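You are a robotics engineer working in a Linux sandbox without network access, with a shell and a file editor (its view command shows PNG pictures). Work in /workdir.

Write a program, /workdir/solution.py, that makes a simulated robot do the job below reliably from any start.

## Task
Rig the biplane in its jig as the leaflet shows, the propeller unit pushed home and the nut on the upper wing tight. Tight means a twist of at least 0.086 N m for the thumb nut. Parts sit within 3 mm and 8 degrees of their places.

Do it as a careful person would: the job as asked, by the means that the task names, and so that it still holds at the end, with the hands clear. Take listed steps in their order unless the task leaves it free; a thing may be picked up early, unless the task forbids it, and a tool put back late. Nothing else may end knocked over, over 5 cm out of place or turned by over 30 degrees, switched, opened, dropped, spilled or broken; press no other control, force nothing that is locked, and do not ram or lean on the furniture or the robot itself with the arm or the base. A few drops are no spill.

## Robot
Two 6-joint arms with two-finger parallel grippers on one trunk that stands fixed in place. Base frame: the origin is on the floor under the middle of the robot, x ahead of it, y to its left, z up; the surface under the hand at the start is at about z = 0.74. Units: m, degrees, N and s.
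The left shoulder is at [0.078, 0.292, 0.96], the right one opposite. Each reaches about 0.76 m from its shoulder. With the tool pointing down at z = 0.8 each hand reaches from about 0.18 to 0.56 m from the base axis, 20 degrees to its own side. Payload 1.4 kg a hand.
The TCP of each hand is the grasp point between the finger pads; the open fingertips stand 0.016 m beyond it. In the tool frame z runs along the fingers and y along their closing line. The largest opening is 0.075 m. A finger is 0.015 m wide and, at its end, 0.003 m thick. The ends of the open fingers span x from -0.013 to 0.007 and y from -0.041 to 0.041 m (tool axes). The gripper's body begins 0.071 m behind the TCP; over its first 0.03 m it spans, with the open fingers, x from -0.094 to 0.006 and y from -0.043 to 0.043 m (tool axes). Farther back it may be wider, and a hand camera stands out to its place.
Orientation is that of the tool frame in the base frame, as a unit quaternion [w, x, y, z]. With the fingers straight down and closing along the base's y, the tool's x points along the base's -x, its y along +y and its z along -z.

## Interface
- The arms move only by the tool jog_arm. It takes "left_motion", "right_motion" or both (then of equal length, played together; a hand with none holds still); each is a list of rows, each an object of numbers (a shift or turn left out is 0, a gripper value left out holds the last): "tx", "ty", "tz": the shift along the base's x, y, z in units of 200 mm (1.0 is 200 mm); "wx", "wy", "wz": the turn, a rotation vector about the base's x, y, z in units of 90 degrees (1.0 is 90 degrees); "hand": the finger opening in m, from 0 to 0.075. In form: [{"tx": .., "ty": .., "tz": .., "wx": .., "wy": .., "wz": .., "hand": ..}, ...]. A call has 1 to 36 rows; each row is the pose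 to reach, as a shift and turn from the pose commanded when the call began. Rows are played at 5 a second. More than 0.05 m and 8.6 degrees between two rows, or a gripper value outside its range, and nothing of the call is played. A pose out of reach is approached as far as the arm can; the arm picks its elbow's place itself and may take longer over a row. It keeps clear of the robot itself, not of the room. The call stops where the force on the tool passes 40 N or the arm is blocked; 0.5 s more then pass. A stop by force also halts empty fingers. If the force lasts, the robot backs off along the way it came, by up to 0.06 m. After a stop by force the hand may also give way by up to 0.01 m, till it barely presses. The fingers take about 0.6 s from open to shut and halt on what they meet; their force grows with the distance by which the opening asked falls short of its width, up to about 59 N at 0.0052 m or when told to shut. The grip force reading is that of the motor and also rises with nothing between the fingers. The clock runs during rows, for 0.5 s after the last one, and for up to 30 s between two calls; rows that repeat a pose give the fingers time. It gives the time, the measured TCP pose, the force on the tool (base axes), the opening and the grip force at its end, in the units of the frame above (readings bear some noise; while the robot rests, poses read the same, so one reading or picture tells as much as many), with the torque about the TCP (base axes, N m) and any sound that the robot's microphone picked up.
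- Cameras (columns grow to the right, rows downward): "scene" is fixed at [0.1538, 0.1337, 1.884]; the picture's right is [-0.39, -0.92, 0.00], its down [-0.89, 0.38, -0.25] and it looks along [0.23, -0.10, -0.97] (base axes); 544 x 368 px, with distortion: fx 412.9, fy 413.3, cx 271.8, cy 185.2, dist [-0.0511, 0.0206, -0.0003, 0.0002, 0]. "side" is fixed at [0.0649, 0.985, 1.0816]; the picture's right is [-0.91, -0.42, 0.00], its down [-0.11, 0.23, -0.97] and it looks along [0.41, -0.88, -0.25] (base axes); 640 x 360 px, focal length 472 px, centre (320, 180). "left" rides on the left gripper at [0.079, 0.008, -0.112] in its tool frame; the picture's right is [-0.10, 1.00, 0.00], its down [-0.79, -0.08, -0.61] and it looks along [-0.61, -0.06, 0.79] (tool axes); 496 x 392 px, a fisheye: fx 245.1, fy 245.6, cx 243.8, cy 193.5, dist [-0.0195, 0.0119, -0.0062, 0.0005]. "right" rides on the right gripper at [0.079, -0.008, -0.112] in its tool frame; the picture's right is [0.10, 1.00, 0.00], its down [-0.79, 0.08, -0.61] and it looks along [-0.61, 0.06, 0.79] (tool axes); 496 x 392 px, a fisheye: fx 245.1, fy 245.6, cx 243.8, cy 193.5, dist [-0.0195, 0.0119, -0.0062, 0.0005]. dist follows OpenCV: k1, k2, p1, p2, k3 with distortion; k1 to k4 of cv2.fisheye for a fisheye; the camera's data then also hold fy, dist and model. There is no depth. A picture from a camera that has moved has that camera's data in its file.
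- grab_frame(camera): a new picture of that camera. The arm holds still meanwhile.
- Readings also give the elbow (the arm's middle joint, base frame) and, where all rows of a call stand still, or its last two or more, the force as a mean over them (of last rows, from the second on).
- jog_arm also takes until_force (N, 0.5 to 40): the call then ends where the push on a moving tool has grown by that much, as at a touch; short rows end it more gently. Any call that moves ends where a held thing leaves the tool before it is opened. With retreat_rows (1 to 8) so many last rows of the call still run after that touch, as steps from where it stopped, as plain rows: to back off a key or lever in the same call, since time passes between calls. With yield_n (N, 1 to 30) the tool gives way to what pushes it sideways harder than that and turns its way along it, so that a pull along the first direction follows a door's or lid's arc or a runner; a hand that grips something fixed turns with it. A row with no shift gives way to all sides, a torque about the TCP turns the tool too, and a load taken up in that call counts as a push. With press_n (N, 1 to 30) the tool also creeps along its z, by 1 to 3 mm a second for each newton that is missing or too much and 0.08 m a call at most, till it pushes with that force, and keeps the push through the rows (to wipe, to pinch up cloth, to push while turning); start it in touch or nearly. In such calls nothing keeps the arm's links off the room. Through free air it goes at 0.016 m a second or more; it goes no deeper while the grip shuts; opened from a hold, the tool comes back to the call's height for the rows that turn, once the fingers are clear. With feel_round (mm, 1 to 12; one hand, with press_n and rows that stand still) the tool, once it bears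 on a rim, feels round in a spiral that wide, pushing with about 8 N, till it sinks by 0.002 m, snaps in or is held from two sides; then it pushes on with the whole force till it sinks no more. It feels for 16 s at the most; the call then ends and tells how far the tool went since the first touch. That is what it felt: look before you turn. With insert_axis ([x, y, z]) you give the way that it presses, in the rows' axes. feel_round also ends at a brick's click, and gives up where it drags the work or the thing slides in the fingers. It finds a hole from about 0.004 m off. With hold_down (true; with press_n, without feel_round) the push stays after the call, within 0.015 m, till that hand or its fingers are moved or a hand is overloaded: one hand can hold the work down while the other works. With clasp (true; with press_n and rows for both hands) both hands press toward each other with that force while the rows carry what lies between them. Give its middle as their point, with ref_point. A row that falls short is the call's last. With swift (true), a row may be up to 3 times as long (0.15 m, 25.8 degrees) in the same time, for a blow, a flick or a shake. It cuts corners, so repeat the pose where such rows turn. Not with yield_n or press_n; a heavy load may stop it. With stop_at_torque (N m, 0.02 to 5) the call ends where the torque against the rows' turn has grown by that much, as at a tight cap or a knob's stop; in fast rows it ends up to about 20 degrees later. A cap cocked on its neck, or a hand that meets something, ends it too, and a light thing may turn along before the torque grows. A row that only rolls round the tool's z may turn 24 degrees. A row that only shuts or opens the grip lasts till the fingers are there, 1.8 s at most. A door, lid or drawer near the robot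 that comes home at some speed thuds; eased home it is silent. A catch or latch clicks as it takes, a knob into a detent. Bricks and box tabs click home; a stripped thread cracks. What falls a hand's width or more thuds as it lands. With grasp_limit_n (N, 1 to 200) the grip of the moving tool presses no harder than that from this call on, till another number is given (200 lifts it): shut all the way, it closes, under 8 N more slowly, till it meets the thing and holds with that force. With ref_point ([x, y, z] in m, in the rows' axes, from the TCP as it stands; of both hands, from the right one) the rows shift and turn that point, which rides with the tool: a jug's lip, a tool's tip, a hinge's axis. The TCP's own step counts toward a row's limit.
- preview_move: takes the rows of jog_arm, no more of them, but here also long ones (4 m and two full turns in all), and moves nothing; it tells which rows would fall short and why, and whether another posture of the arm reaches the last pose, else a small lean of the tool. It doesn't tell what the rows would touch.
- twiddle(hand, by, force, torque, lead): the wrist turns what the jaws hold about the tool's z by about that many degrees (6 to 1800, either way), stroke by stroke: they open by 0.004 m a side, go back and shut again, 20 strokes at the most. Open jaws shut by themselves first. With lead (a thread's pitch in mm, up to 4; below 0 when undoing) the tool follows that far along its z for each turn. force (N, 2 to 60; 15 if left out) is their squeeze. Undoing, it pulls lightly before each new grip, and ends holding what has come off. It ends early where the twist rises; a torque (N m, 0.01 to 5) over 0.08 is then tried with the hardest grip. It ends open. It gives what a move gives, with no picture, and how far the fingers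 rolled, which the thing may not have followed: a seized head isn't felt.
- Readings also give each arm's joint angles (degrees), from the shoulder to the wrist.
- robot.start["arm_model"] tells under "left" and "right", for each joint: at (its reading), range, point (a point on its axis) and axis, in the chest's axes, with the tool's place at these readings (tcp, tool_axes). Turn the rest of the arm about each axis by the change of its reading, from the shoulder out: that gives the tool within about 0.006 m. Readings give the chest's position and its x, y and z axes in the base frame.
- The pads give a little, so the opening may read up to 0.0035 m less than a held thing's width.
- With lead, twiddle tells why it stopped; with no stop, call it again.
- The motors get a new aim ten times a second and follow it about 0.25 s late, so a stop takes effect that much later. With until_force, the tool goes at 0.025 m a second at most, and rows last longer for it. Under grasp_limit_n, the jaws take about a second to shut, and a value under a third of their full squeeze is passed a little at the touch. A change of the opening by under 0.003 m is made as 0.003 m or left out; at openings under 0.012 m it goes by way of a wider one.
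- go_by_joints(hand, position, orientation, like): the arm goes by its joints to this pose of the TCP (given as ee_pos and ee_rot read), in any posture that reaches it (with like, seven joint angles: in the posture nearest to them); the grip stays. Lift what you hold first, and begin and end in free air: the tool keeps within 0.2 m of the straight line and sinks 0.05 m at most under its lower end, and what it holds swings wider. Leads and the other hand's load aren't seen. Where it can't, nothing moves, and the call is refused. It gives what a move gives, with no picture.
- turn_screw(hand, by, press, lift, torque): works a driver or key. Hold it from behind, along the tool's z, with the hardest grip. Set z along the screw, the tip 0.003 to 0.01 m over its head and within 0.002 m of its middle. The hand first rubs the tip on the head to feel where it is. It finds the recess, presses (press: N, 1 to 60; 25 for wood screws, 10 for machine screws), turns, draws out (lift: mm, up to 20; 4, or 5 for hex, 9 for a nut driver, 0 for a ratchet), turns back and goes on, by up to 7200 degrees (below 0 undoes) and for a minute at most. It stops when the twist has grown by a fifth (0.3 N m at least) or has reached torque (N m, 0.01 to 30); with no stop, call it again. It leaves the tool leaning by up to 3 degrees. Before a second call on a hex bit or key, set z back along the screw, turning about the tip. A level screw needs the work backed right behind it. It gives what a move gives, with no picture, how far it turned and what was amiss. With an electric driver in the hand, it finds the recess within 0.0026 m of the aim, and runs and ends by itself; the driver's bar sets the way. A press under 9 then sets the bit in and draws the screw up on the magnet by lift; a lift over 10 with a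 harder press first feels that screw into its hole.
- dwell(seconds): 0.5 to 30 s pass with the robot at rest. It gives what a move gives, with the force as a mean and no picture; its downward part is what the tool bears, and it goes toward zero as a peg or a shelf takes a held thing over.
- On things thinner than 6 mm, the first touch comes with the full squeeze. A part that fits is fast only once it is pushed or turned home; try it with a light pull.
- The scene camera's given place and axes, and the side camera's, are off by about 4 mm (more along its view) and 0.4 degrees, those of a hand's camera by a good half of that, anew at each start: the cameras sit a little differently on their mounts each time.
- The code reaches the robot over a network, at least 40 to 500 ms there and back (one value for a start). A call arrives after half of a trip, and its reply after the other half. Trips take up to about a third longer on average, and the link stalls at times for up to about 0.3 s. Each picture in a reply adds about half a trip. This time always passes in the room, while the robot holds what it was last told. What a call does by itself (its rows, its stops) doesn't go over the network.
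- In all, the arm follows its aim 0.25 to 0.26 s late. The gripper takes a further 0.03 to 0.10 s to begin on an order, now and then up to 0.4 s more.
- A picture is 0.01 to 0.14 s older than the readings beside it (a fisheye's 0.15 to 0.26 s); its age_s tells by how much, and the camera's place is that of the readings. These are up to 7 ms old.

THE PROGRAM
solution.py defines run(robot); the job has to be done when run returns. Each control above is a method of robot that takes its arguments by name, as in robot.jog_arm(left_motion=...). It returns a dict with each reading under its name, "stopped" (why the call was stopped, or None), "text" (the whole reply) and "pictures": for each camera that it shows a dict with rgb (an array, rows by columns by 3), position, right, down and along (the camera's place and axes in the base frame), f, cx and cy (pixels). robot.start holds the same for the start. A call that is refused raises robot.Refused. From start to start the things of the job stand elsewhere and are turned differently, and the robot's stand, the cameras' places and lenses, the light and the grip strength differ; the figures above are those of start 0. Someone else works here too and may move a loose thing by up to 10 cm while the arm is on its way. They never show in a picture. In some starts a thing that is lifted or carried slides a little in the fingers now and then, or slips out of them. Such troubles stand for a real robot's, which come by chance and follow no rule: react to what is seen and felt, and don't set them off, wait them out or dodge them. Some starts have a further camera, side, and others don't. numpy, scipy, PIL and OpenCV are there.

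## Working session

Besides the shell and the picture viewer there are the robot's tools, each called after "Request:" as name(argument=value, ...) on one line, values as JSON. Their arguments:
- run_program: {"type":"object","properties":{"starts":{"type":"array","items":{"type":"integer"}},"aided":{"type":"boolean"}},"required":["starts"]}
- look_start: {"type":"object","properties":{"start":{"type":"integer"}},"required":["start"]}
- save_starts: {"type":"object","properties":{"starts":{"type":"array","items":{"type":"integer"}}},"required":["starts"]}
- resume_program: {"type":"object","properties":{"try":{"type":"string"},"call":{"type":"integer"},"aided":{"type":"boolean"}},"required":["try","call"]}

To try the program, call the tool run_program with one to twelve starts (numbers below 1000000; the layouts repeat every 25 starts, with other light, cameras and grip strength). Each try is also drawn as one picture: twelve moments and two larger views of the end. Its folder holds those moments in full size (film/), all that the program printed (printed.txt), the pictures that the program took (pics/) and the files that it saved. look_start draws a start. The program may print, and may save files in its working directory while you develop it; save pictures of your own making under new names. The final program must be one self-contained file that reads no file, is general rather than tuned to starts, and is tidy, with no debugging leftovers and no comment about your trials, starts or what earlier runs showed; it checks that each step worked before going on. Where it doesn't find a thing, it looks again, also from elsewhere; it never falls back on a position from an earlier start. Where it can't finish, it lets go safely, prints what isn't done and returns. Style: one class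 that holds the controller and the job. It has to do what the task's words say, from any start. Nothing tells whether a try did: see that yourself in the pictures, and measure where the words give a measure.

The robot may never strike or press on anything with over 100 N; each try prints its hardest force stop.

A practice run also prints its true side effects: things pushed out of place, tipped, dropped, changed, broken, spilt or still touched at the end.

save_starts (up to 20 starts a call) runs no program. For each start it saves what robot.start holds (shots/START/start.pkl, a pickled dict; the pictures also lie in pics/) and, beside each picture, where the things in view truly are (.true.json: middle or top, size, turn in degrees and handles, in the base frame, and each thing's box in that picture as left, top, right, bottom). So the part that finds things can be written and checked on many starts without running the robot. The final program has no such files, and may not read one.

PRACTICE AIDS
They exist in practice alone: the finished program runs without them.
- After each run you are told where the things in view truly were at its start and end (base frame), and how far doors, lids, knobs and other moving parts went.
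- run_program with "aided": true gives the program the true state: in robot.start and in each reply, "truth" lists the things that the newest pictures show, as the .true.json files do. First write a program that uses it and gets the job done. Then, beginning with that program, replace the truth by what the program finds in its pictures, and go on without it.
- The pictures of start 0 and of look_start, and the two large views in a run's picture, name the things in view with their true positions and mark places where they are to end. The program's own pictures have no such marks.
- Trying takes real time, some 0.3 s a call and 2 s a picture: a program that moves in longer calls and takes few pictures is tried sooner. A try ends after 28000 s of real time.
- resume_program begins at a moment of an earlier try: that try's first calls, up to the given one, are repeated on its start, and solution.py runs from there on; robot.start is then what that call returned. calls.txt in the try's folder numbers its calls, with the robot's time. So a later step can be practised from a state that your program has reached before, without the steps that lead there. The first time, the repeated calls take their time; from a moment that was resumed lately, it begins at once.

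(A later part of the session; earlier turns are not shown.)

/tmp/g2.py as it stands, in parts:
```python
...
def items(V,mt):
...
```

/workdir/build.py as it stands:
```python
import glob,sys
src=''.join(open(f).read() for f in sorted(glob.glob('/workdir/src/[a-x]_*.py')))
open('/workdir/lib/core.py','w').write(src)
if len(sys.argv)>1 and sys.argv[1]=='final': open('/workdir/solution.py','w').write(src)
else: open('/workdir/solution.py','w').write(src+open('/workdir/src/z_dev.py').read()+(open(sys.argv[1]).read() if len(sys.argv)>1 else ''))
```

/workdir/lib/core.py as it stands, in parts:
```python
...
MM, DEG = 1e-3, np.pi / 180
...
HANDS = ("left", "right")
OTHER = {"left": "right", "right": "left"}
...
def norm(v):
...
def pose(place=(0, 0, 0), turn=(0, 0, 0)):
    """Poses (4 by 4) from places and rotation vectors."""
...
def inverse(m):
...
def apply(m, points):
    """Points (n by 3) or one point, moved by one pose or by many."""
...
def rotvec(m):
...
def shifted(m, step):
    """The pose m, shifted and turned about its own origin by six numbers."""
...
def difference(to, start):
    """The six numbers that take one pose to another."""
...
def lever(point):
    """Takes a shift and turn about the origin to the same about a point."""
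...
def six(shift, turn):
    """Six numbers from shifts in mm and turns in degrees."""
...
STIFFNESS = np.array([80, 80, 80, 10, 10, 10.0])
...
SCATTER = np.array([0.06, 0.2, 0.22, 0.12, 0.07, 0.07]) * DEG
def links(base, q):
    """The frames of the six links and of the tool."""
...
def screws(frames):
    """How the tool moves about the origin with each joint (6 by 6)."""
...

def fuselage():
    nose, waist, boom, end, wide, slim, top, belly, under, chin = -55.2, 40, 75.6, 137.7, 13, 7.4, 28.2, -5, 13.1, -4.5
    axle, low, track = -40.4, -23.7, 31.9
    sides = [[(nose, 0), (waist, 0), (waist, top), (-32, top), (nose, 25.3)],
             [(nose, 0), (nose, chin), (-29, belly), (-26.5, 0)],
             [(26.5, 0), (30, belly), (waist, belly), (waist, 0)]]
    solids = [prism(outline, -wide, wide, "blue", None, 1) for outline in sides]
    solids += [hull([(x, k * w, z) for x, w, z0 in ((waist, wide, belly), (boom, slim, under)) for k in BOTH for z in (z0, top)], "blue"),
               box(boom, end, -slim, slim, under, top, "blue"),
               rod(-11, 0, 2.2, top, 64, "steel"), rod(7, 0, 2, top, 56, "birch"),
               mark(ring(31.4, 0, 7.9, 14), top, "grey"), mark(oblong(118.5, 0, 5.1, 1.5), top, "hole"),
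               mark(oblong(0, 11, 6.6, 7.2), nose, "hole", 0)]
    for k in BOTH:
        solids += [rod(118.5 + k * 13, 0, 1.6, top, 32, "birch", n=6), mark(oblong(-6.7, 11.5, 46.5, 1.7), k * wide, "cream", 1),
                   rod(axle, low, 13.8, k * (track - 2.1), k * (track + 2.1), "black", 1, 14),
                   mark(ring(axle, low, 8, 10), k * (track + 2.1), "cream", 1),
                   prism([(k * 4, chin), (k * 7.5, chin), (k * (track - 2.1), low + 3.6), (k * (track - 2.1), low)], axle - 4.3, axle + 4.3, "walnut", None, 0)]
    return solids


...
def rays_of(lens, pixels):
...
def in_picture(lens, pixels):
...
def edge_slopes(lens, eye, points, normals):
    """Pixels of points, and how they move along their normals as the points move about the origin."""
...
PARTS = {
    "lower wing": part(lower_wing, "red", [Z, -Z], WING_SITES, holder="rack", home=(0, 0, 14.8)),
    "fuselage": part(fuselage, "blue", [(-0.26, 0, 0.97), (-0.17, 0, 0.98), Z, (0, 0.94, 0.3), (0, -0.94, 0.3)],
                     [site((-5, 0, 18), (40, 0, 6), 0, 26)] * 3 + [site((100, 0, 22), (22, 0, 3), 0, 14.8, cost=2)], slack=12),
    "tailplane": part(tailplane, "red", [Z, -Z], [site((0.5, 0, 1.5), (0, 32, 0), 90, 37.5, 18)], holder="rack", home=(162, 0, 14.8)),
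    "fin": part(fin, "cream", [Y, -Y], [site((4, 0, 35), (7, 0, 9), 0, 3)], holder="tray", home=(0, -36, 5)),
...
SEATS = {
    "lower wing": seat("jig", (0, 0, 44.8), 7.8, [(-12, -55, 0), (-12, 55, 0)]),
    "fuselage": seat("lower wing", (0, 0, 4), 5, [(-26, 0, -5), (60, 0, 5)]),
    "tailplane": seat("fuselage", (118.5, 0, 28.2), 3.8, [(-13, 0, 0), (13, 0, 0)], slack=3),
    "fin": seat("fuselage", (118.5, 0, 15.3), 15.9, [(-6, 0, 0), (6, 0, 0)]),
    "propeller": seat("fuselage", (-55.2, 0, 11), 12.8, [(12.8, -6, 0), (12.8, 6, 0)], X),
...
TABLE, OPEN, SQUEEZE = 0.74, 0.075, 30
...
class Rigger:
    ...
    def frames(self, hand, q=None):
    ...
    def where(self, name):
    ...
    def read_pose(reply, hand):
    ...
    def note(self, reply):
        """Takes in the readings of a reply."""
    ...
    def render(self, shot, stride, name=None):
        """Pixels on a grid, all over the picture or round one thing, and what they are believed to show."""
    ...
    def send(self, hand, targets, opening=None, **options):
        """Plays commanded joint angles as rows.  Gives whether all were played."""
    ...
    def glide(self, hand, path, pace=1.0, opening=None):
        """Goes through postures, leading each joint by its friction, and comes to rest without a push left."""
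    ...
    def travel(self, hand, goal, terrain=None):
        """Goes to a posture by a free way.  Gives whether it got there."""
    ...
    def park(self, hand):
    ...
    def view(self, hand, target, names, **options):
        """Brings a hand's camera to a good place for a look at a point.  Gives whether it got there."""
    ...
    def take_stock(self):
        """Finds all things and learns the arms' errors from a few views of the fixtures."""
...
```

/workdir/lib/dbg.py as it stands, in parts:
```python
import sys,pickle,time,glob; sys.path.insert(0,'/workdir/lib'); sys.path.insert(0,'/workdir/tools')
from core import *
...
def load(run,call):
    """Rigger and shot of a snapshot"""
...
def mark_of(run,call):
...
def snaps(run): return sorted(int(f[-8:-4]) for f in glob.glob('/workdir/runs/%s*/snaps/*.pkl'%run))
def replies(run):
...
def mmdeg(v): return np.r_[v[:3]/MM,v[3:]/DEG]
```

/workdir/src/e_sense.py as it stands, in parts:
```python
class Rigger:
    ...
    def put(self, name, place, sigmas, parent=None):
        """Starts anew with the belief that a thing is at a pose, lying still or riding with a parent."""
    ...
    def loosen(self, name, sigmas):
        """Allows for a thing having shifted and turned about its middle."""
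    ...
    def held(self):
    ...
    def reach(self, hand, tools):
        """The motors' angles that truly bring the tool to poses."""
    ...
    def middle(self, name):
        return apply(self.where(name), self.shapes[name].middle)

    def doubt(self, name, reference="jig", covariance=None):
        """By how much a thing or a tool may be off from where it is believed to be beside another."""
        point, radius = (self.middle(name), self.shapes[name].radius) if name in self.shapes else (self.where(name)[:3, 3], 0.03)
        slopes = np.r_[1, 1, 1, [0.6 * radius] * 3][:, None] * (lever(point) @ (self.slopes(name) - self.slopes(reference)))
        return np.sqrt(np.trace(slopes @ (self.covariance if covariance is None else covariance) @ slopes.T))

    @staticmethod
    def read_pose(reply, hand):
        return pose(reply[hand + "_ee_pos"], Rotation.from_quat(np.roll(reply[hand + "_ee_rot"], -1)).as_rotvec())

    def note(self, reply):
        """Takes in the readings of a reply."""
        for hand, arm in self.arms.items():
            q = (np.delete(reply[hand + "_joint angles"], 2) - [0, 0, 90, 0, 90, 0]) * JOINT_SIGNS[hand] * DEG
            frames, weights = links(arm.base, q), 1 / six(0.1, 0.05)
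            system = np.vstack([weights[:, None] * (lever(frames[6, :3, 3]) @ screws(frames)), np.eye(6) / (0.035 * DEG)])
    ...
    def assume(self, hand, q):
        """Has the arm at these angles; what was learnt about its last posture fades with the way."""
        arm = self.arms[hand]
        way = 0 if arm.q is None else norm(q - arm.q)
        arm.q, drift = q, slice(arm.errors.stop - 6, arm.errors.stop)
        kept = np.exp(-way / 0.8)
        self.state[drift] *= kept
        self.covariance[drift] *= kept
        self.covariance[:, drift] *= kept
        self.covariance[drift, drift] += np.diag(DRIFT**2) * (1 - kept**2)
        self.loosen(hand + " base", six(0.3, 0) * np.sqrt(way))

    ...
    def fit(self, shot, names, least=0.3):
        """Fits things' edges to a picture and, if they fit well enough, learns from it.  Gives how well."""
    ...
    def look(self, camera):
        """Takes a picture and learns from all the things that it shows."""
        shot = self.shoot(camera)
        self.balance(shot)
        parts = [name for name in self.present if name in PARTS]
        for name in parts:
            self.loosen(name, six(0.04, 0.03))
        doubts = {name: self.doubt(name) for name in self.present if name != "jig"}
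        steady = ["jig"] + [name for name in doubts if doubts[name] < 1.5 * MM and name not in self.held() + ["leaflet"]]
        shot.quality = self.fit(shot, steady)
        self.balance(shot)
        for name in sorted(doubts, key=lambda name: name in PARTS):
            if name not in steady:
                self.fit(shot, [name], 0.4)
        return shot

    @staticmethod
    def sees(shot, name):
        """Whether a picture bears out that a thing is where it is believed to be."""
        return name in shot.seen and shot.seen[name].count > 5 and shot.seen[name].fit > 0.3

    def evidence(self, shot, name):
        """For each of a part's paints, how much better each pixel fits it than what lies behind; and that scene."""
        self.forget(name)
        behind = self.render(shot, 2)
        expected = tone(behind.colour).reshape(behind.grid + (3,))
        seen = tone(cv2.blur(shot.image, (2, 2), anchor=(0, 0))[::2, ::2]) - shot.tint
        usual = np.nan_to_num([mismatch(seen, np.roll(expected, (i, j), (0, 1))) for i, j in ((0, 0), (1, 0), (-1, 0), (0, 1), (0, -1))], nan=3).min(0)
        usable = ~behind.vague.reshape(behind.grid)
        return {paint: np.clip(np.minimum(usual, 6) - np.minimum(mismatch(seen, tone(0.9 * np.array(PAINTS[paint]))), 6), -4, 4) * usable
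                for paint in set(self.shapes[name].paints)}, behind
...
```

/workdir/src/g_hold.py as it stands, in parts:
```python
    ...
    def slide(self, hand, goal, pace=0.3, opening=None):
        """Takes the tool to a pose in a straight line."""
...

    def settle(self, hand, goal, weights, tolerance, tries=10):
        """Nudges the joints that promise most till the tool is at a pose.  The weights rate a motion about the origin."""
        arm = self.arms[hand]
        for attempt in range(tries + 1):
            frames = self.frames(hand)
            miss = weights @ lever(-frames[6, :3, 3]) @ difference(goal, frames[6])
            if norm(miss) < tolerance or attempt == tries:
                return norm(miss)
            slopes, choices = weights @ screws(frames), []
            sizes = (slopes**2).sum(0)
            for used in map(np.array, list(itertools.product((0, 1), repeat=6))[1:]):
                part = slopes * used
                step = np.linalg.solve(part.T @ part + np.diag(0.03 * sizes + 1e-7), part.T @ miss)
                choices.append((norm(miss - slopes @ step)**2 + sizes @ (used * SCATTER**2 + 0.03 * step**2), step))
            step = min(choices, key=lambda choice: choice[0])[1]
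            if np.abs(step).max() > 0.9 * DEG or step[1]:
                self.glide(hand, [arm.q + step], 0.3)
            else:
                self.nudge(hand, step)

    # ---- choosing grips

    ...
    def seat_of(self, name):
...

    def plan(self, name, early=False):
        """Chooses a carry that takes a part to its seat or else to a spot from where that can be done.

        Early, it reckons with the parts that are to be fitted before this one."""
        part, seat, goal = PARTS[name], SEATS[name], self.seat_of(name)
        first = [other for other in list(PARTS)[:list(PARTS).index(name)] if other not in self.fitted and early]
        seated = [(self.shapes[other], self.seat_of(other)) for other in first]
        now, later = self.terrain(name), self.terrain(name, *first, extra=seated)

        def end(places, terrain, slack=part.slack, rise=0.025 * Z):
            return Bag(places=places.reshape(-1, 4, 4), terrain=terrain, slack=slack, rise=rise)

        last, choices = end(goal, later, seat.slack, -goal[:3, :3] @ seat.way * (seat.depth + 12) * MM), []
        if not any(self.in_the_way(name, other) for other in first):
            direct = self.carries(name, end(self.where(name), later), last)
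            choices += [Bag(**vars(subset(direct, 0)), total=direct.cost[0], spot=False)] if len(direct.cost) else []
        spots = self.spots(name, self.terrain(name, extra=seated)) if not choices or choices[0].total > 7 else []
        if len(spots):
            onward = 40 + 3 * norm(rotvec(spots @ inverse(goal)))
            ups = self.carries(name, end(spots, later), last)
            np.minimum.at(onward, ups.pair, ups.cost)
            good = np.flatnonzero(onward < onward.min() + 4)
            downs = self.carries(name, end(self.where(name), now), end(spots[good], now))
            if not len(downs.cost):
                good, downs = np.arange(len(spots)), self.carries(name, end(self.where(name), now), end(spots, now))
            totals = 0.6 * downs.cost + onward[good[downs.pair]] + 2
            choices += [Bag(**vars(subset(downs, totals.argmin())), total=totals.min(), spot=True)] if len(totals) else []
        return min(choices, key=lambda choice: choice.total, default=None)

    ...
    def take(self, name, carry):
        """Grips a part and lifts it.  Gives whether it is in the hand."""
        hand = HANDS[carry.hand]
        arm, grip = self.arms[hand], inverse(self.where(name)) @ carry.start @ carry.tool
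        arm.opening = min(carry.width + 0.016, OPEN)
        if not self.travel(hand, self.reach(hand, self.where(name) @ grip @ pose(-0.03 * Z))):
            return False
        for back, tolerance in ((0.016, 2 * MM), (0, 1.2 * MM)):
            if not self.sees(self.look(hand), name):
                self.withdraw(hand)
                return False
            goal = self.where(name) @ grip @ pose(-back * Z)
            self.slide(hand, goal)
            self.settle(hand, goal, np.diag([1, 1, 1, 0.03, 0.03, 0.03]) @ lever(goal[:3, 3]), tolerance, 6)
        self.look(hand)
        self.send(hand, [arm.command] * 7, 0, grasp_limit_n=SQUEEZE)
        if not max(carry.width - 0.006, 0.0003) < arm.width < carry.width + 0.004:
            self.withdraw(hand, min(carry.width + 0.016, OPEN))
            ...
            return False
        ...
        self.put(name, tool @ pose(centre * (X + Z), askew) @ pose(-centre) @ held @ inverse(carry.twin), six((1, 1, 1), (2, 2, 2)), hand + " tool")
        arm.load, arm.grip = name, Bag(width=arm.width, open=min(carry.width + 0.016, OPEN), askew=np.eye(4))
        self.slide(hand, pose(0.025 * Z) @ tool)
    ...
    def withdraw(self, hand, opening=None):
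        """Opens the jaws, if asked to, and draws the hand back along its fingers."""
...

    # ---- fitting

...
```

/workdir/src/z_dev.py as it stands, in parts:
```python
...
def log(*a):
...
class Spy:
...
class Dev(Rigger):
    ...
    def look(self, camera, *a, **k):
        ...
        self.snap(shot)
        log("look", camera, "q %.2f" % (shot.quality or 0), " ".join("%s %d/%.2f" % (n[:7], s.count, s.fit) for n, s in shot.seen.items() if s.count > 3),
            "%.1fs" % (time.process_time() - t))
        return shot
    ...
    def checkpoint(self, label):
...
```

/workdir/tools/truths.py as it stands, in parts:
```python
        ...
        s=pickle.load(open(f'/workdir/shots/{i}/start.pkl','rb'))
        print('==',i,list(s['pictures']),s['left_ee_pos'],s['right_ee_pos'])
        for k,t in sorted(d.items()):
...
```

```bash
cd /workdir && cat $(ls -d runs/* | tail -1)/log.txt | cut -c1-200
```

```text
[33] travel True [-42.1   51.93 -37.61  65.67  -4.31  51.45]
[35] look left q 0.68 jig 71/0.66 bench 12/0.81 tray 3/0.85 fuselag 76/0.72 nut 15/0.43 leaflet 28/0.87 lower w 196/0.28 0.4s
[36] tx 0.2 [ 0.    0.01  0.   -0.   -0.    0.  ] [3.1, -1.1, 0.9] [0.4416, -0.0172, 0.878]
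[38] tx 0.4 [-0.    0.01  0.01  0.02  0.    0.  ] [1.8, -2.4, 1.3] [0.4415, -0.0171, 0.878]
[40] tx 0.6 [-0.    0.02  0.01  0.02  0.    0.  ] [1.6, -1.7, 1.8] [0.4415, -0.0171, 0.8779]
[42] tx 0.8 [ 0.04 -0.03  0.11 -0.02 -0.01  0.02] [-0.1, 0.7, 0.5] [0.4416, -0.0168, 0.8778]
[44] tx 1.0 [ 0.04 -0.04  0.14 -0.07 -0.01  0.01] [1.0, -0.5, -0.5] [0.4416, -0.0168, 0.8778]
[46] tx 1.2 [ 0.05 -0.04  0.14 -0.07 -0.01  0.02] [0.1, -0.4, -0.6] [0.4417, -0.0168, 0.8778]
[48] tx 1.4 [ 0.07 -0.07  0.21 -0.1  -0.    0.03] [-2.1, 1.6, 0.1] [0.4418, -0.0165, 0.8777]
[50] tx 1.6 [ 0.08 -0.07  0.2  -0.1   0.03  0.01] [-3.7, 2.8, -0.8] [0.4419, -0.0164, 0.8778]
[52] tx 1.8 [ 0.07 -0.05  0.13 -0.09  0.06 -0.  ] [-3.6, 2.2, -1.1] [0.442, -0.0165, 0.8779]
[54] tx 2.0 [ 0.07 -0.06  0.13 -0.09  0.09 -0.  ] [-3.0, 3.4, -1.3] [0.4421, -0.0165, 0.878]
[56] tx -0.2 [ 0.07 -0.06  0.11 -0.1   0.06  0.02] [-2.0, 3.3, -1.1] [0.4422, -0.0166, 0.8781]
[57] tx -0.4 [ 0.07 -0.07  0.11 -0.09  0.06  0.02] [-3.1, 2.2, -0.9] [0.4422, -0.0166, 0.8782]
[58] tx -0.6 [ 0.08 -0.07  0.11 -0.1   0.07  0.03] [-3.0, 3.0, -1.2] [0.4423, -0.0166, 0.8782]
[59] tx -0.8 [ 0.06 -0.04  0.03 -0.08  0.06  0.02] [0.5, 1.1, 0.0] [0.4423, -0.0169, 0.8783]
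[60] tx -1.0 [ 0.06 -0.04  0.03 -0.08  0.06  0.02] [-1.5, 0.4, -0.2] [0.4423, -0.0169, 0.8783]
[61] tx -1.2 [ 0.06 -0.05  0.03 -0.08  0.06  0.02] [-1.3, 0.5, -0.9] [0.4423, -0.0169, 0.8784]
[62] tx -1.4 [ 0.06 -0.05  0.03 -0.08  0.06  0.02] [-1.4, 1.2, -0.8] [0.4423, -0.0169, 0.8784]
[63] tx -1.6 [ 0.    0.01 -0.1   0.01  0.07  0.  ] [1.9, -1.0, 0.1] [0.4421, -0.0173, 0.8785]
[64] tx -1.8 [ 0.    0.01 -0.1   0.01  0.07  0.  ] [1.8, -0.7, 0.4] [0.4421, -0.0173, 0.8785]
[65] tx -2.0 [ 0.    0.   -0.07 -0.04  0.07 -0.  ] [0.3, -0.4, 0.3] [0.4421, -0.0173, 0.8785]
[66] tz -0.2 [ 0.   -0.05  0.02 -0.08  0.07  0.  ] [1.0, -1.7, 0.7] [0.4421, -0.0173, 0.8785]
[67] tz -0.4 [ 0.   -0.04  0.02 -0.09  0.07  0.  ] [1.3, -0.1, -0.1] [0.4421, -0.0173, 0.8784]
[68] tz -0.6 [-0.03 -0.02 -0.05 -0.01  0.06 -0.02] [1.4, -2.0, 0.0] [0.4417, -0.0174, 0.8786]
[69] tz -0.8 [-0.02 -0.04  0.01 -0.04  0.07 -0.01] [1.7, -1.6, 0.1] [0.4417, -0.0173, 0.8785]
[70] tz -1.0 [-0.02 -0.04  0.01 -0.04  0.07 -0.01] [2.4, -1.8, 1.1] [0.4417, -0.0173, 0.8785]
[71] tz -1.2 [-0.02 -0.04  0.01 -0.04  0.07 -0.01] [1.7, -2.1, 0.7] [0.4417, -0.0173, 0.8785]
[72] tz -1.4 [-0.03 -0.03  0.02 -0.05  0.06 -0.02] [3.4, -2.7, 1.8] [0.4416, -0.0174, 0.8784]
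[73] tz -1.6 [-0.04 -0.03  0.02 -0.04  0.06 -0.02] [1.9, -2.3, 1.2] [0.4415, -0.0174, 0.8783]
[74] ty 0.2 [-0.03 -0.02  0.03 -0.04  0.06 -0.02] [2.9, -1.6, 1.7] [0.4415, -0.0173, 0.8782]
[75] ty 0.4 [-0.01 -0.01  0.14 -0.04  0.07 -0.01] [3.8, -4.0, 1.9] [0.4413, -0.0168, 0.8776]
[76] ty 0.6 [-0.   -0.    0.15 -0.04  0.07 -0.01] [4.8, -3.9, 1.8] [0.4413, -0.0167, 0.8775]
[77] ty 0.8 [-0.01 -0.03  0.21 -0.07  0.07 -0.  ] [5.1, -4.2, 1.7] [0.4412, -0.0167, 0.8774]
[78] ty 1.0 [ 0.08 -0.01  0.23 -0.05  0.1   0.  ] [4.8, -3.1, 1.4] [0.4416, -0.0159, 0.8772]
[79] ty 1.2 [ 0.07 -0.06  0.32 -0.09  0.1   0.  ] [4.1, -3.6, 1.7] [0.4415, -0.0159, 0.8771]
[79] MARK end clock 144.2
```

```bash
cd /workdir && cat > /tmp/a.py <<'E'
import sys; sys.path.insert(0,'/workdir/lib')
from dbg import *
S=snaps('015'); r0,s0=load('015',S[0]); 
g0=cv2.cvtColor(s0.image,cv2.COLOR_RGB2GRAY)
hit=r0.render(s0,1); ok=((hit.body>=0)&(hit.body<len(r0.present))&(hit.body!=r0.present.index('lower wing'))).reshape(hit.grid)
ok=cv2.erode(ok.astype(np.uint8),np.ones((15,15)))>0; ok&=in_picture(s0.lens,hit.pixel).reshape(hit.grid)
k=np.flatnonzero(ok.ravel()); P=rays_of(s0.lens,hit.pixel[k].astype(float))*hit.depth[k,None]; tool=r0.where('left tool'); eye=r0.where('left')
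b=lambda im: cv2.GaussianBlur(cv2.cvtColor(im,cv2.COLOR_RGB2GRAY),(0,0),1.2)
g0=b(s0.image); gy,gx=np.gradient(g0); G=np.c_[gx.ravel()[k],gy.ravel()[k]]
_,sl=edge_slopes(s0.lens,eye,apply(eye,P),G); sl=sl@lever(-tool[:3,3])
Jq=lever(tool[:3,3])@screws(r0.frames('left'))
for c in S[1:]:
    r,s=load('015',c); g=b(s.image); d=(g-g0).ravel()[k]
    A=np.c_[sl,g0.ravel()[k],np.ones(len(k))]; x=np.linalg.lstsq(A,d,rcond=None)[0][:6]
    print(c,'seen',mmdeg(x),'read',mmdeg(difference(r.where('left tool'),tool)),'dq seen',np.linalg.solve(Jq,x)/DEG)
E
python3 /tmp/a.py
```

```text
37 seen [-0.05  0.05 -0.07  0.01  0.    0.  ] read [-0.    0.   -0.08  0.    0.01 -0.  ] dq seen [-0.   -0.01  0.04 -0.02  0.   -0.  ]
39 seen [-0.1   0.07 -0.11  0.02  0.    0.01] read [-0.11  0.11 -0.11  0.03  0.03 -0.  ] dq seen [-0.01 -0.02  0.07 -0.03  0.01 -0.01]
41 seen [-0.11  0.11 -0.05  0.03  0.03  0.01] read [-0.12  0.11 -0.19  0.04  0.03 -0.  ] dq seen [ 0.    0.01 -0.02  0.05  0.   -0.  ]
43 seen [-0.11  0.12 -0.08  0.03  0.03  0.01] read [-0.05  0.47 -0.22  0.03  0.05  0.02] dq seen [-0.    0.    0.01  0.03  0.01 -0.  ]
45 seen [-0.11  0.12 -0.06  0.04  0.02  0.01] read [ 0.01  0.42 -0.27  0.01  0.03  0.03] dq seen [-0.    0.    0.01  0.03  0.01 -0.01]
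47 seen [-0.09  0.15 -0.12  0.02  0.01  0.01] read [ 0.08  0.43 -0.27  0.01  0.02  0.03] dq seen [ 0.   -0.02  0.07 -0.03  0.01 -0.  ]
49 seen [-0.03  0.12 -0.1   0.02 -0.    0.01] read [ 0.13  0.72 -0.38  0.03  0.03  0.05] dq seen [ 0.   -0.01  0.05 -0.02  0.02 -0.01]
51 seen [ 0.04  0.08 -0.09  0.   -0.03  0.01] read [ 0.25  0.82 -0.29  0.04  0.    0.08] dq seen [ 0.   -0.04  0.09 -0.07  0.02 -0.01]
53 seen [ 0.11  0.05  0.08  0.   -0.03  0.02] read [ 0.41  0.67 -0.16  0.04 -0.04  0.08] dq seen [ 0.01 -0.01  0.01 -0.02  0.02 -0.01]
55 seen [ 0.21 -0.01  0.24 -0.   -0.03  0.02] read [ 0.5   0.69 -0.08  0.05 -0.08  0.08] dq seen [ 0.01  0.02 -0.09  0.04  0.02 -0.01]
```

```bash
cd /workdir && cat > /tmp/a.py <<'E'
import sys; sys.path.insert(0,'/workdir/lib')
from dbg import *
r=mark_of('012',32); a=r.arms['left']
for c,k,kw,rp in replies('015'):
    if k=='jog_arm':
        r.note(rp); F=links(a.base,a.q)
        print(c,np.delete(rp['left_joint angles'],2),rp['left_ee_pos'],rp['left_ee_rot'],rp['left_elbow'],'res',mmdeg(difference(r.read_pose(rp,'left'),F[6]))[:3],rp['left_torque'])
E
python3 /tmp/a.py
```

```text
33 [ 42.1  51.8  52.4  65.7  85.4 -52.1] [0.442, -0.0168, 0.878] [0.091, 0.731, 0.675, -0.032] [0.2289, 0.1469, 1.123] res [ 0.01 -0.06  0.04] [-0.01, 0.04, -0.04]
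34 [ 42.2  51.8  52.4  65.7  85.3 -52.1] [0.4416, -0.0172, 0.8781] [0.092, 0.732, 0.675, -0.033] [0.2279, 0.1471, 1.1232] res [0.   0.03 0.03] [-0.03, 0.06, 0.0]
36 [ 42.2  51.8  52.4  65.7  85.3 -52.1] [0.4416, -0.0172, 0.878] [0.092, 0.732, 0.675, -0.033] [0.2279, 0.1471, 1.1232] res [0.   0.03 0.01] [0.01, 0.07, -0.04]
38 [ 42.2  51.8  52.4  65.7  85.3 -52.1] [0.4415, -0.0171, 0.878] [0.091, 0.732, 0.675, -0.033] [0.2279, 0.1471, 1.1232] res [0.02 0.02 0.05] [-0.02, 0.04, -0.03]
40 [ 42.2  51.8  52.4  65.7  85.3 -52.1] [0.4415, -0.0171, 0.8779] [0.091, 0.732, 0.675, -0.033] [0.2279, 0.1471, 1.1232] res [0.02 0.02 0.04] [-0.01, 0.06, 0.01]
42 [ 42.1  51.7  52.5  65.7  85.3 -52.1] [0.4416, -0.0168, 0.8778] [0.091, 0.732, 0.675, -0.033] [0.229, 0.1469, 1.1231] res [ 0.04 -0.06 -0.03] [0.0, 0.02, 0.02]
44 [ 42.1  51.7  52.5  65.6  85.3 -52.1] [0.4416, -0.0168, 0.8778] [0.091, 0.732, 0.675, -0.033] [0.229, 0.1469, 1.1231] res [-0.02 -0.01  0.01] [-0.01, 0.01, 0.02]
46 [ 42.1  51.7  52.5  65.6  85.3 -52.1] [0.4417, -0.0168, 0.8778] [0.091, 0.732, 0.675, -0.033] [0.229, 0.1469, 1.1231] res [ 0.   -0.02  0.01] [-0.01, 0.03, 0.03]
48 [ 42.1  51.7  52.6  65.6  85.3 -52.1] [0.4418, -0.0165, 0.8777] [0.091, 0.732, 0.675, -0.033] [0.2291, 0.1481, 1.1241] res [ 0.05 -0.01  0.02] [-0.02, 0.0, -0.01]
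50 [ 42.1  51.7  52.6  65.6  85.3 -52.1] [0.4419, -0.0164, 0.8778] [0.091, 0.731, 0.675, -0.032] [0.2291, 0.1481, 1.1241] res [ 0.04 -0.02  0.02] [-0.04, -0.01, 0.0]
52 [ 42.1  51.7  52.5  65.6  85.4 -52.1] [0.442, -0.0165, 0.8779] [0.092, 0.731, 0.675, -0.033] [0.2291, 0.1481, 1.1241] res [-0.03  0.03 -0.02] [0.01, 0.02, 0.02]
54 [ 42.1  51.7  52.5  65.6  85.4 -52.1] [0.4421, -0.0165, 0.878] [0.092, 0.731, 0.675, -0.032] [0.2291, 0.1481, 1.1241] res [-0.02  0.01 -0.01] [-0.02, 0.03, 0.0]
56 [ 42.1  51.7  52.5  65.6  85.4 -52.1] [0.4422, -0.0166, 0.8781] [0.092, 0.732, 0.675, -0.033] [0.2291, 0.1481, 1.1241] res [0.04 0.01 0.  ] [-0.03, 0.02, 0.01]
57 [ 42.1  51.7  52.5  65.6  85.4 -52.1] [0.4422, -0.0166, 0.8782] [0.092, 0.732, 0.675, -0.033] [0.2291, 0.1481, 1.1241] res [0.03 0.01 0.02] [-0.02, -0.02, -0.03]
58 [ 42.1  51.7  52.5  65.6  85.4 -52.1] [0.4423, -0.0166, 0.8782] [0.092, 0.732, 0.675, -0.033] [0.2291, 0.1481, 1.1241] res [ 0.06 -0.    0.01] [0.0, 0.0, -0.01]
59 [ 42.1  51.7  52.4  65.6  85.4 -52.1] [0.4423, -0.0169, 0.8783] [0.092, 0.732, 0.675, -0.033] [0.2291, 0.1481, 1.1229] res [ 0.03 -0.01  0.  ] [0.0, 0.03, 0.02]
60 [ 42.1  51.7  52.4  65.6  85.4 -52.1] [0.4423, -0.0169, 0.8783] [0.092, 0.732, 0.675, -0.033] [0.2291, 0.1481, 1.1229] res [ 0.03 -0.01  0.  ] [-0.03, 0.01, 0.03]
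61 [ 42.1  51.7  52.4  65.6  85.4 -52.1] [0.4423, -0.0169, 0.8784] [0.092, 0.732, 0.675, -0.033] [0.2291, 0.1481, 1.1229] res [ 0.03 -0.01  0.01] [0.0, 0.02, 0.01]
62 [ 42.1  51.7  52.4  65.6  85.4 -52.1] [0.4423, -0.0169, 0.8784] [0.092, 0.732, 0.675, -0.033] [0.2291, 0.1481, 1.1229] res [ 0.03 -0.01  0.01] [-0.05, 0.04, -0.01]
63 [ 42.2  51.8  52.3  65.7  85.4 -52.1] [0.4421, -0.0173, 0.8785] [0.092, 0.732, 0.675, -0.033] [0.229, 0.147, 1.1232] res [0.05 0.   0.04] [0.01, 0.03, -0.03]
64 [ 42.2  51.8  52.3  65.7  85.4 -52.1] [0.4421, -0.0173, 0.8785] [0.092, 0.732, 0.675, -0.033] [0.229, 0.147, 1.1232] res [0.05 0.   0.04] [0.01, 0.04, 0.0]
65 [ 42.2  51.8  52.3  65.6  85.4 -52.1] [0.4421, -0.0173, 0.8785] [0.092, 0.732, 0.675, -0.033] [0.229, 0.147, 1.1232] res [-0.    0.05  0.08] [0.0, 0.04, -0.04]
66 [ 42.2  51.7  52.4  65.6  85.4 -52.1] [0.4421, -0.0173, 0.8785] [0.092, 0.732, 0.675, -0.033] [0.229, 0.147, 1.1232] res [ 0.07 -0.01  0.02] [0.01, 0.05, 0.0]
67 [ 42.2  51.7  52.4  65.6  85.4 -52.1] [0.4421, -0.0173, 0.8784] [0.092, 0.732, 0.675, -0.033] [0.2281, 0.147, 1.1229] res [ 0.07 -0.02  0.01] [-0.01, 0.02, -0.01]
68 [ 42.2  51.8  52.3  65.6  85.4 -52.1] [0.4417, -0.0174, 0.8786] [0.092, 0.732, 0.675, -0.033] [0.2281, 0.147, 1.1229] res [-0.09  0.07  0.1 ] [-0.02, 0.03, 0.0]
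69 [ 42.2  51.8  52.4  65.6  85.4 -52.1] [0.4417, -0.0173, 0.8785] [0.092, 0.732, 0.675, -0.033] [0.2281, 0.147, 1.1229] res [-0.05  0.05  0.11] [-0.01, 0.01, 0.02]
70 [ 42.2  51.8  52.4  65.6  85.4 -52.1] [0.4417, -0.0173, 0.8785] [0.092, 0.732, 0.675, -0.033] [0.2281, 0.147, 1.1229] res [-0.05  0.05  0.11] [0.0, 0.02, -0.01]
71 [ 42.2  51.8  52.4  65.6  85.4 -52.1] [0.4417, -0.0173, 0.8785] [0.092, 0.732, 0.675, -0.033] [0.2281, 0.147, 1.1229] res [-0.05  0.05  0.11] [-0.02, 0.06, -0.02]
72 [ 42.2  51.8  52.4  65.6  85.4 -52.1] [0.4416, -0.0174, 0.8784] [0.092, 0.732, 0.675, -0.033] [0.2281, 0.147, 1.1229] res [-0.06  0.04  0.1 ] [0.02, 0.06, -0.04]
73 [ 42.2  51.8  52.4  65.6  85.4 -52.1] [0.4415, -0.0174, 0.8783] [0.092, 0.732, 0.675, -0.033] [0.2281, 0.147, 1.1229] res [-0.08  0.04  0.09] [0.06, 0.06, 0.03]
74 [ 42.2  51.8  52.4  65.6  85.4 -52.1] [0.4415, -0.0173, 0.8782] [0.092, 0.732, 0.675, -0.033] [0.2281, 0.147, 1.1229] res [-0.09  0.06  0.08] [-0.01, 0.08, -0.04]
75 [ 42.2  51.8  52.5  65.6  85.4 -52.1] [0.4413, -0.0168, 0.8776] [0.091, 0.732, 0.675, -0.033] [0.2289, 0.1469, 1.1231] res [-0.07  0.08  0.06] [0.01, 0.05, 0.03]
76 [ 42.2  51.8  52.5  65.6  85.4 -52.1] [0.4413, -0.0167, 0.8775] [0.091, 0.732, 0.675, -0.033] [0.2289, 0.1469, 1.1231] res [-0.08  0.1   0.05] [0.01, 0.08, -0.01]
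77 [ 42.2  51.8  52.6  65.6  85.4 -52.1] [0.4412, -0.0167, 0.8774] [0.091, 0.732, 0.675, -0.033] [0.2289, 0.1469, 1.1231] res [-0.05  0.07  0.06] [0.08, 0.08, 0.0]
78 [ 42.1  51.8  52.6  65.6  85.4 -52.1] [0.4416, -0.0159, 0.8772] [0.09, 0.731, 0.675, -0.032] [0.229, 0.148, 1.1231] res [-0.06  0.06  0.07] [0.03, 0.06, -0.03]
79 [ 42.1  51.7  52.7  65.6  85.4 -52.1] [0.4415, -0.0159, 0.8771] [0.09, 0.731, 0.675, -0.032] [0.229, 0.148, 1.1231] res [-0.  0.  0.] [0.08, 0.06, -0.02]
```

```bash
cd /workdir
python3 - <<'E'
s=open('src/e_sense.py').read()
s=s.replace("        kept = np.exp(-way / 0.8)\n","        kept = np.exp(-way / 0.8 - 0.1 * min(way / (0.1 * DEG), 1)**2)\n")
old=s[s.index("        for name in sorted(doubts, key=lambda name: name in PARTS):"):s.index("    @staticmethod\n    def sees")]
new='''        for name in sorted(doubts, key=lambda name: name in PARTS):
            if name not in steady:
                self.fit(shot, [name], 0.4)
        for name in parts:
            if name in shot.seen and shot.seen[name].count > 8 and (shot.seen[name].fit < 0.35 or name in self.held()):
                self.refit(shot, name)
        return shot

    def refit(self, shot, name):
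        """Tries whether a part fits a picture clearly better if it is taken to have moved."""
        covariance, seen = self.covariance.copy(), shot.seen[name]
        least = max(1.25 * seen.fit, 0.38)
        for sigmas in (six(0.7, 1.5), six(3, 7))[:1 + (seen.fit < 0.35)]:
            self.loosen(name, sigmas)
            if (self.fit(shot, [name], least) or 0) >= least:
                return
        self.covariance, shot.seen[name] = covariance, seen

'''
s=s.replace(old,new)
open('src/e_sense.py','w').write(s)

s=open('src/g_hold.py').read()
old=s[s.index("    def settle("):s.index("    # ---- choosing grips")]
new='''    def correct(self, hand, goal, weights, tolerance, joints=range(6)):
        """Nudges the joints that promise most, unless the tool is at a pose already.  The weights rate a motion about the origin."""
        arm, frames = self.arms[hand], self.frames(hand)
        miss = weights @ lever(-frames[6, :3, 3]) @ difference(goal, frames[6])
        if norm(miss) < tolerance:
            return True
        slopes, choices = weights @ screws(frames), []
        sizes = (slopes**2).sum(0)
        for used in np.array(list(itertools.product(*((0, 1) if j in joints else (0,) for j in range(6))))[1:]):
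            part = slopes * used
            step = np.linalg.solve(part.T @ part + np.diag(0.03 * sizes + 1e-7), part.T @ miss)
            choices.append((norm(miss - slopes @ step)**2 + sizes @ (used * SCATTER**2 + 0.03 * step**2), step))
        step = min(choices, key=lambda choice: choice[0])[1]
        if np.abs(step).max() > 0.9 * DEG or step[1]:
            self.glide(hand, [arm.q + step], 0.3)
        else:
            self.nudge(hand, step)
        return False

    def settle(self, hand, goal, tolerance):
        """Takes the tool to a pose in a straight line and corrects what is left."""
        self.slide(hand, goal)
        weights = np.diag([1, 1, 1, 0.03, 0.03, 0.03]) @ lever(goal[:3, 3])
        return any(self.correct(hand, goal, weights, tolerance) for _ in range(5))

'''
s=s.replace(old,new)
s=s.replace('''            goal = self.where(name) @ grip @ pose(-back * Z)
            self.slide(hand, goal)
            self.settle(hand, goal, np.diag([1, 1, 1, 0.03, 0.03, 0.03]) @ lever(goal[:3, 3]), tolerance, 6)
''','''            self.settle(hand, self.where(name) @ grip @ pose(-back * Z), tolerance)
''')
s=s.replace("Bag(width=arm.width, open=min(carry.width + 0.016, OPEN), askew=np.eye(4))","Bag(open=min(carry.width + 0.016, OPEN), end=inverse(self.where(\"jig\")) @ carry.end @ inverse(carry.twin))")
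s=s[:s.index("    # ---- fitting")]
s+='''    def tool_for(self, hand, place):
        """The pose of the tool that has the part which it holds at a pose."""
        return place @ inverse(self.where(self.arms[hand].load)) @ self.where(hand + " tool")

    def let_go(self, hand, sigmas):
        """Opens the jaws and draws back from the part, which may settle by so much."""
        arm = self.arms[hand]
        name, arm.load = arm.load, None
        self.put(name, self.where(name), sigmas)
        self.withdraw(hand, arm.grip.open)

    def put_down(self, hand):
        """Stands the part in a hand on the spot that was planned for it."""
        name, place = self.arms[hand].load, self.where("jig") @ self.arms[hand].grip.end
        if not self.travel(hand, self.reach(hand, pose(0.025 * Z) @ self.tool_for(hand, place))):
            return False
        self.look(hand)
        self.settle(hand, self.tool_for(hand, pose(0.5 * MM * Z) @ place), 1.5 * MM)
        self.let_go(hand, six(2, 2 + PARTS[name].slack / 3))
        self.look(hand)
        return True

    # ---- fitting

    def aim(self, hand, lift):
        """The pose of the tool that has the part which it holds so far before its seat."""
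        name = self.arms[hand].load
        seat = self.seat_of(name)
        return self.tool_for(hand, pose(-lift * seat[:3, :3] @ SEATS[name].way) @ seat)

    def gaps(self, name):
        """How far each of a part's key points is from its place, in the seat's axes."""
        keys = np.array(SEATS[name].keys) * MM
        return apply(inverse(self.seat_of(name)) @ self.where(name), keys) - keys

    def height(self, name):
        return -self.gaps(name).mean(0) @ SEATS[name].way

    def line_up(self, hand, cameras, tolerance):
        """Nudges a part, under the eyes of some cameras, to where the shoulder's swing alone takes it into its seat's mouth."""
        name = self.arms[hand].load
        seat = SEATS[name]
        for attempt in range(24):
            for camera in cameras:
                self.look(camera)
            frames = self.frames(hand)
            way, keys = self.seat_of(name)[:3, :3] @ seat.way, apply(self.where(name), np.array(seat.keys) * MM)
            moves, swing = np.array([lever(key)[:3] for key in keys]), screws(frames)[:, 1]
            sink = way @ moves.mean(0)
            swing = swing / (sink @ swing)
            aside = np.vstack((np.eye(3) - np.outer(way, way)) @ moves) / np.sqrt(len(keys))
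            weights = np.vstack([aside, 0.012 * np.eye(6)[3:]]) @ (np.eye(6) - np.outer(swing, sink))
            goal, hover = self.aim(hand, seat.depth * MM), self.height(name) - seat.depth * MM
            self.show(name, "miss %.2f" % (norm(weights @ lever(-frames[6, :3, 3]) @ difference(goal, frames[6])) / MM))
            if not 1 * MM < hover < 6 * MM:
                self.slide(hand, shifted(goal, lever(goal[:3, 3]) @ swing * -3 * MM))
            elif self.correct(hand, goal, weights, tolerance * (1 + attempt / 12), (0, 2, 3, 4, 5)):
                return True
        return False

    def swing(self, hand, height, push):
        """Lowers a part by the shoulder alone, pushing at most so much beyond its friction.  Gives whether it got down to a height."""
        arm = self.arms[hand]
        name = arm.load
        start, sink = arm.q, -(lever(self.middle(name)) @ screws(self.frames(hand)))[2, 1]
        lead = arm.band[1]
        while self.height(name) > height and start[1] + lead - arm.q[1] < arm.band[1] + 0.8 * DEG + push * sink / STIFFNESS[1]:
            self.send(hand, [start + arm.bias + np.eye(6)[1] * (lead + step * DEG) for step in (0.1, 0.2, 0.3, 0.3)])
            lead += 0.3 * DEG
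            log("  swing lead %.2f" % (lead / DEG), (arm.q - start) / DEG, "h %.2f" % (self.height(name) / MM))
        self.send(hand, [arm.q + arm.bias])
        return self.height(name) <= height

'''
open('src/g_hold.py','w').write(s)

s=open('src/z_dev.py').read()
old=s[s.index("    def settle("):s.index("    def plan(")]
new='''    def settle(self, hand, goal, tolerance):
        c = Spy.calls
        done = super().settle(hand, goal, tolerance)
        log("settle", hand, done, mmdeg(difference(goal, self.where(hand + " tool"))), "in %d" % (Spy.calls - c))
        return done

    def nudge(self, hand, step):
        q = self.arms[hand].q
        super().nudge(hand, step)
        log("      nudge", step / DEG, "got", (self.arms[hand].q - q) / DEG)

    def refit(self, shot, name):
        before, place = shot.seen[name].fit, self.where(name)
        super().refit(shot, name)
        if shot.seen[name].fit != before:
            log("refit", name, "%.2f -> %.2f" % (before, shot.seen[name].fit), mmdeg(difference(self.where(name), place)))

    def show(self, name, tag=""):
        log("   ", tag, "gaps", (self.gaps(name) / MM).ravel(), "rot", rotvec(inverse(self.seat_of(name)) @ self.where(name)) / DEG, "doubt %.2f" % (self.doubt(name, SEATS[name].on) / MM))

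'''
s=s.replace(old,new)
s=s.replace('''log("look", camera, "q %.2f" % (shot.quality or 0), " ".join("%s %d/%.2f" % (n[:7], s.count, s.fit) for n, s in shot.seen.items() if s.count > 3),
            "%.1fs" % (time.process_time() - t))''','''log("look", camera, "q %.2f" % (shot.quality or 0), " ".join("%s %d/%.2f" % (n[:3] + n[-1] * (" " in n), s.count, s.fit) for n, s in shot.seen.items() if s.count > 3 and (n in PARTS or n == "jig")))''')
open('src/z_dev.py','w').write(s)
E
cat > /tmp/x1.py <<'E'


class Trial(Dev):
    def trial(self, resumed):
        if not resumed:
            self.take_stock()
            self.checkpoint("stock")
        p = self.plan("fuselage", True)
        if not self.take("fuselage", p): return
        self.checkpoint("fus taken")
        log("put", self.put_down(HANDS[p.hand]))
        self.park(HANDS[p.hand])
        self.checkpoint("fus moved")
        name = "lower wing"
        p = self.plan(name)
        hand = HANDS[p.hand]; other = OTHER[hand]
        if not self.take(name, p): return
        depth = SEATS[name].depth * MM
        log("travel", self.travel(hand, self.reach(hand, self.aim(hand, depth + 0.015))))
        self.look(hand); self.show(name)
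        log("view", self.view(other, apply(self.seat_of(name), (-0.012, -0.055, 0.01)), [name], distances=(0.13, 0.22)))
        self.look(other); self.show(name)
        self.checkpoint("hover")
        for k in range(3):
            self.line_up(hand, (hand, other), 0.3 * MM)
            ok = self.swing(hand, depth - 2 * MM, 2)
            self.show(name, "swung %s" % ok)
            self.look(hand); self.look(other); self.show(name, "seen")
            self.slide(hand, self.aim(hand, depth + 0.004))
E
python3 build.py /tmp/x1.py; echo "012_start9 23" > resume.txt
```

```text
(no output)
```

Request:
resume_program(try="012_start9", call=23)

```text
start 9: the program ran to its end; ended at 253 s after 145 calls; force stops 0; side effects: biplane lower is still touched; picture: runs/016_start9/film.png
truly, at the start (base frame, m): lower wing middle [0.395, 0.27, 0.76], turned -90.0 degrees; upper wing middle [0.477, 0.27, 0.757], turned -90.0 degrees; tailplane middle [0.557, 0.27, 0.756], turned -90.0 degrees; fuselage middle [0.547, 0.071, 0.775], turned -98.0 degrees; wing strut middle [0.537, -0.364, 0.775], turned -90.0 degrees; wing strut middle [0.537, -0.4, 0.775], turned -90.0 degrees; wing pylon middle [0.615, -0.305, 0.751], turned -146.0 degrees; tail fin middle [0.542, -0.436, 0.77], turned -90.0 degrees; propeller unit middle [0.411, -0.4, 0.771], turned -90.0 degrees; thumb nut middle [0.56, -0.174, 0.746], turned 9.0 degrees; mailing box lid flap middle [0.3, -0.581, 0.741], turned to 0.0 degrees (shut 90.0, open 0.0); mailing box left lid wing middle [0.191, -0.671, 0.741], turned to 0.0 degrees (shut 90.0, open 0.0); mailing box lid middle [0.3, -0.673, 0.741], turned to 0.0 degrees (shut 90.0, open 0.0); mailing box right lid wing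 middle [0.409, -0.671, 0.741], turned to 0.0 degrees (shut 90.0, open 0.0); mailing box left back ear middle [0.181, -0.771, 0.741], turned to 0.0 degrees (shut 90.0, open 0.0); mailing box back wall middle [0.3, -0.77, 0.741], turned to -0.0 degrees (shut 90.0, open 0.0)
truly, at the end (base frame, m): lower wing middle [0.463, -0.033, 0.801], turned -90.0 degrees; upper wing middle [0.477, 0.27, 0.757], turned -90.0 degrees; tailplane middle [0.557, 0.27, 0.756], turned -90.0 degrees; fuselage middle [0.378, -0.297, 0.774], turned 167.0 degrees; wing strut middle [0.537, -0.364, 0.775], turned -90.0 degrees; wing strut middle [0.537, -0.4, 0.775], turned -90.0 degrees; wing pylon middle [0.615, -0.305, 0.751], turned -146.0 degrees; tail fin middle [0.542, -0.436, 0.77], turned -90.0 degrees; propeller unit middle [0.411, -0.4, 0.771], turned -90.0 degrees; thumb nut middle [0.56, -0.174, 0.746], turned 9.0 degrees; biplane leaflet middle [0.722, -0.015, 0.885], turned -90.0 degrees; mailing box lid flap middle [0.3, -0.581, 0.741], turned to 0.0 degrees (shut 90.0, open 0.0); mailing box left lid wing middle [0.191, -0.671, 0.741], turned to 0.0 degrees (shut 90.0, open 0.0); mailing box lid middle [0.3, -0.673, 0.741], turned to 0.0 degrees (shut 90.0, open 0.0)
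truly, parts that move: mailing box lid flap turns from 90 (shut) to 0 (open) degrees: 0 at the start, 0 to 0 on the way, 0 at the end; mailing box left lid wing turns from 90 (shut) to 0 (open) degrees: 0 at the start, 0 to 0 on the way, 0 at the end; mailing box lid turns from 90 (shut) to 0 (open) degrees: 0 at the start, 0 to 0 on the way, 0 at the end; mailing box right lid wing turns from 90 (shut) to 0 (open) degrees: 0 at the start, 0 to 0 on the way, 0 at the end; mailing box left back ear turns from 90 (shut) to 0 (open) degrees: 0 at the start, 0 to 0 on the way, 0 at the end; mailing box back wall turns from 90 (shut) to 0 (open) degrees: -0 at the start, -0 to -0 on the way, -0 at the end
```

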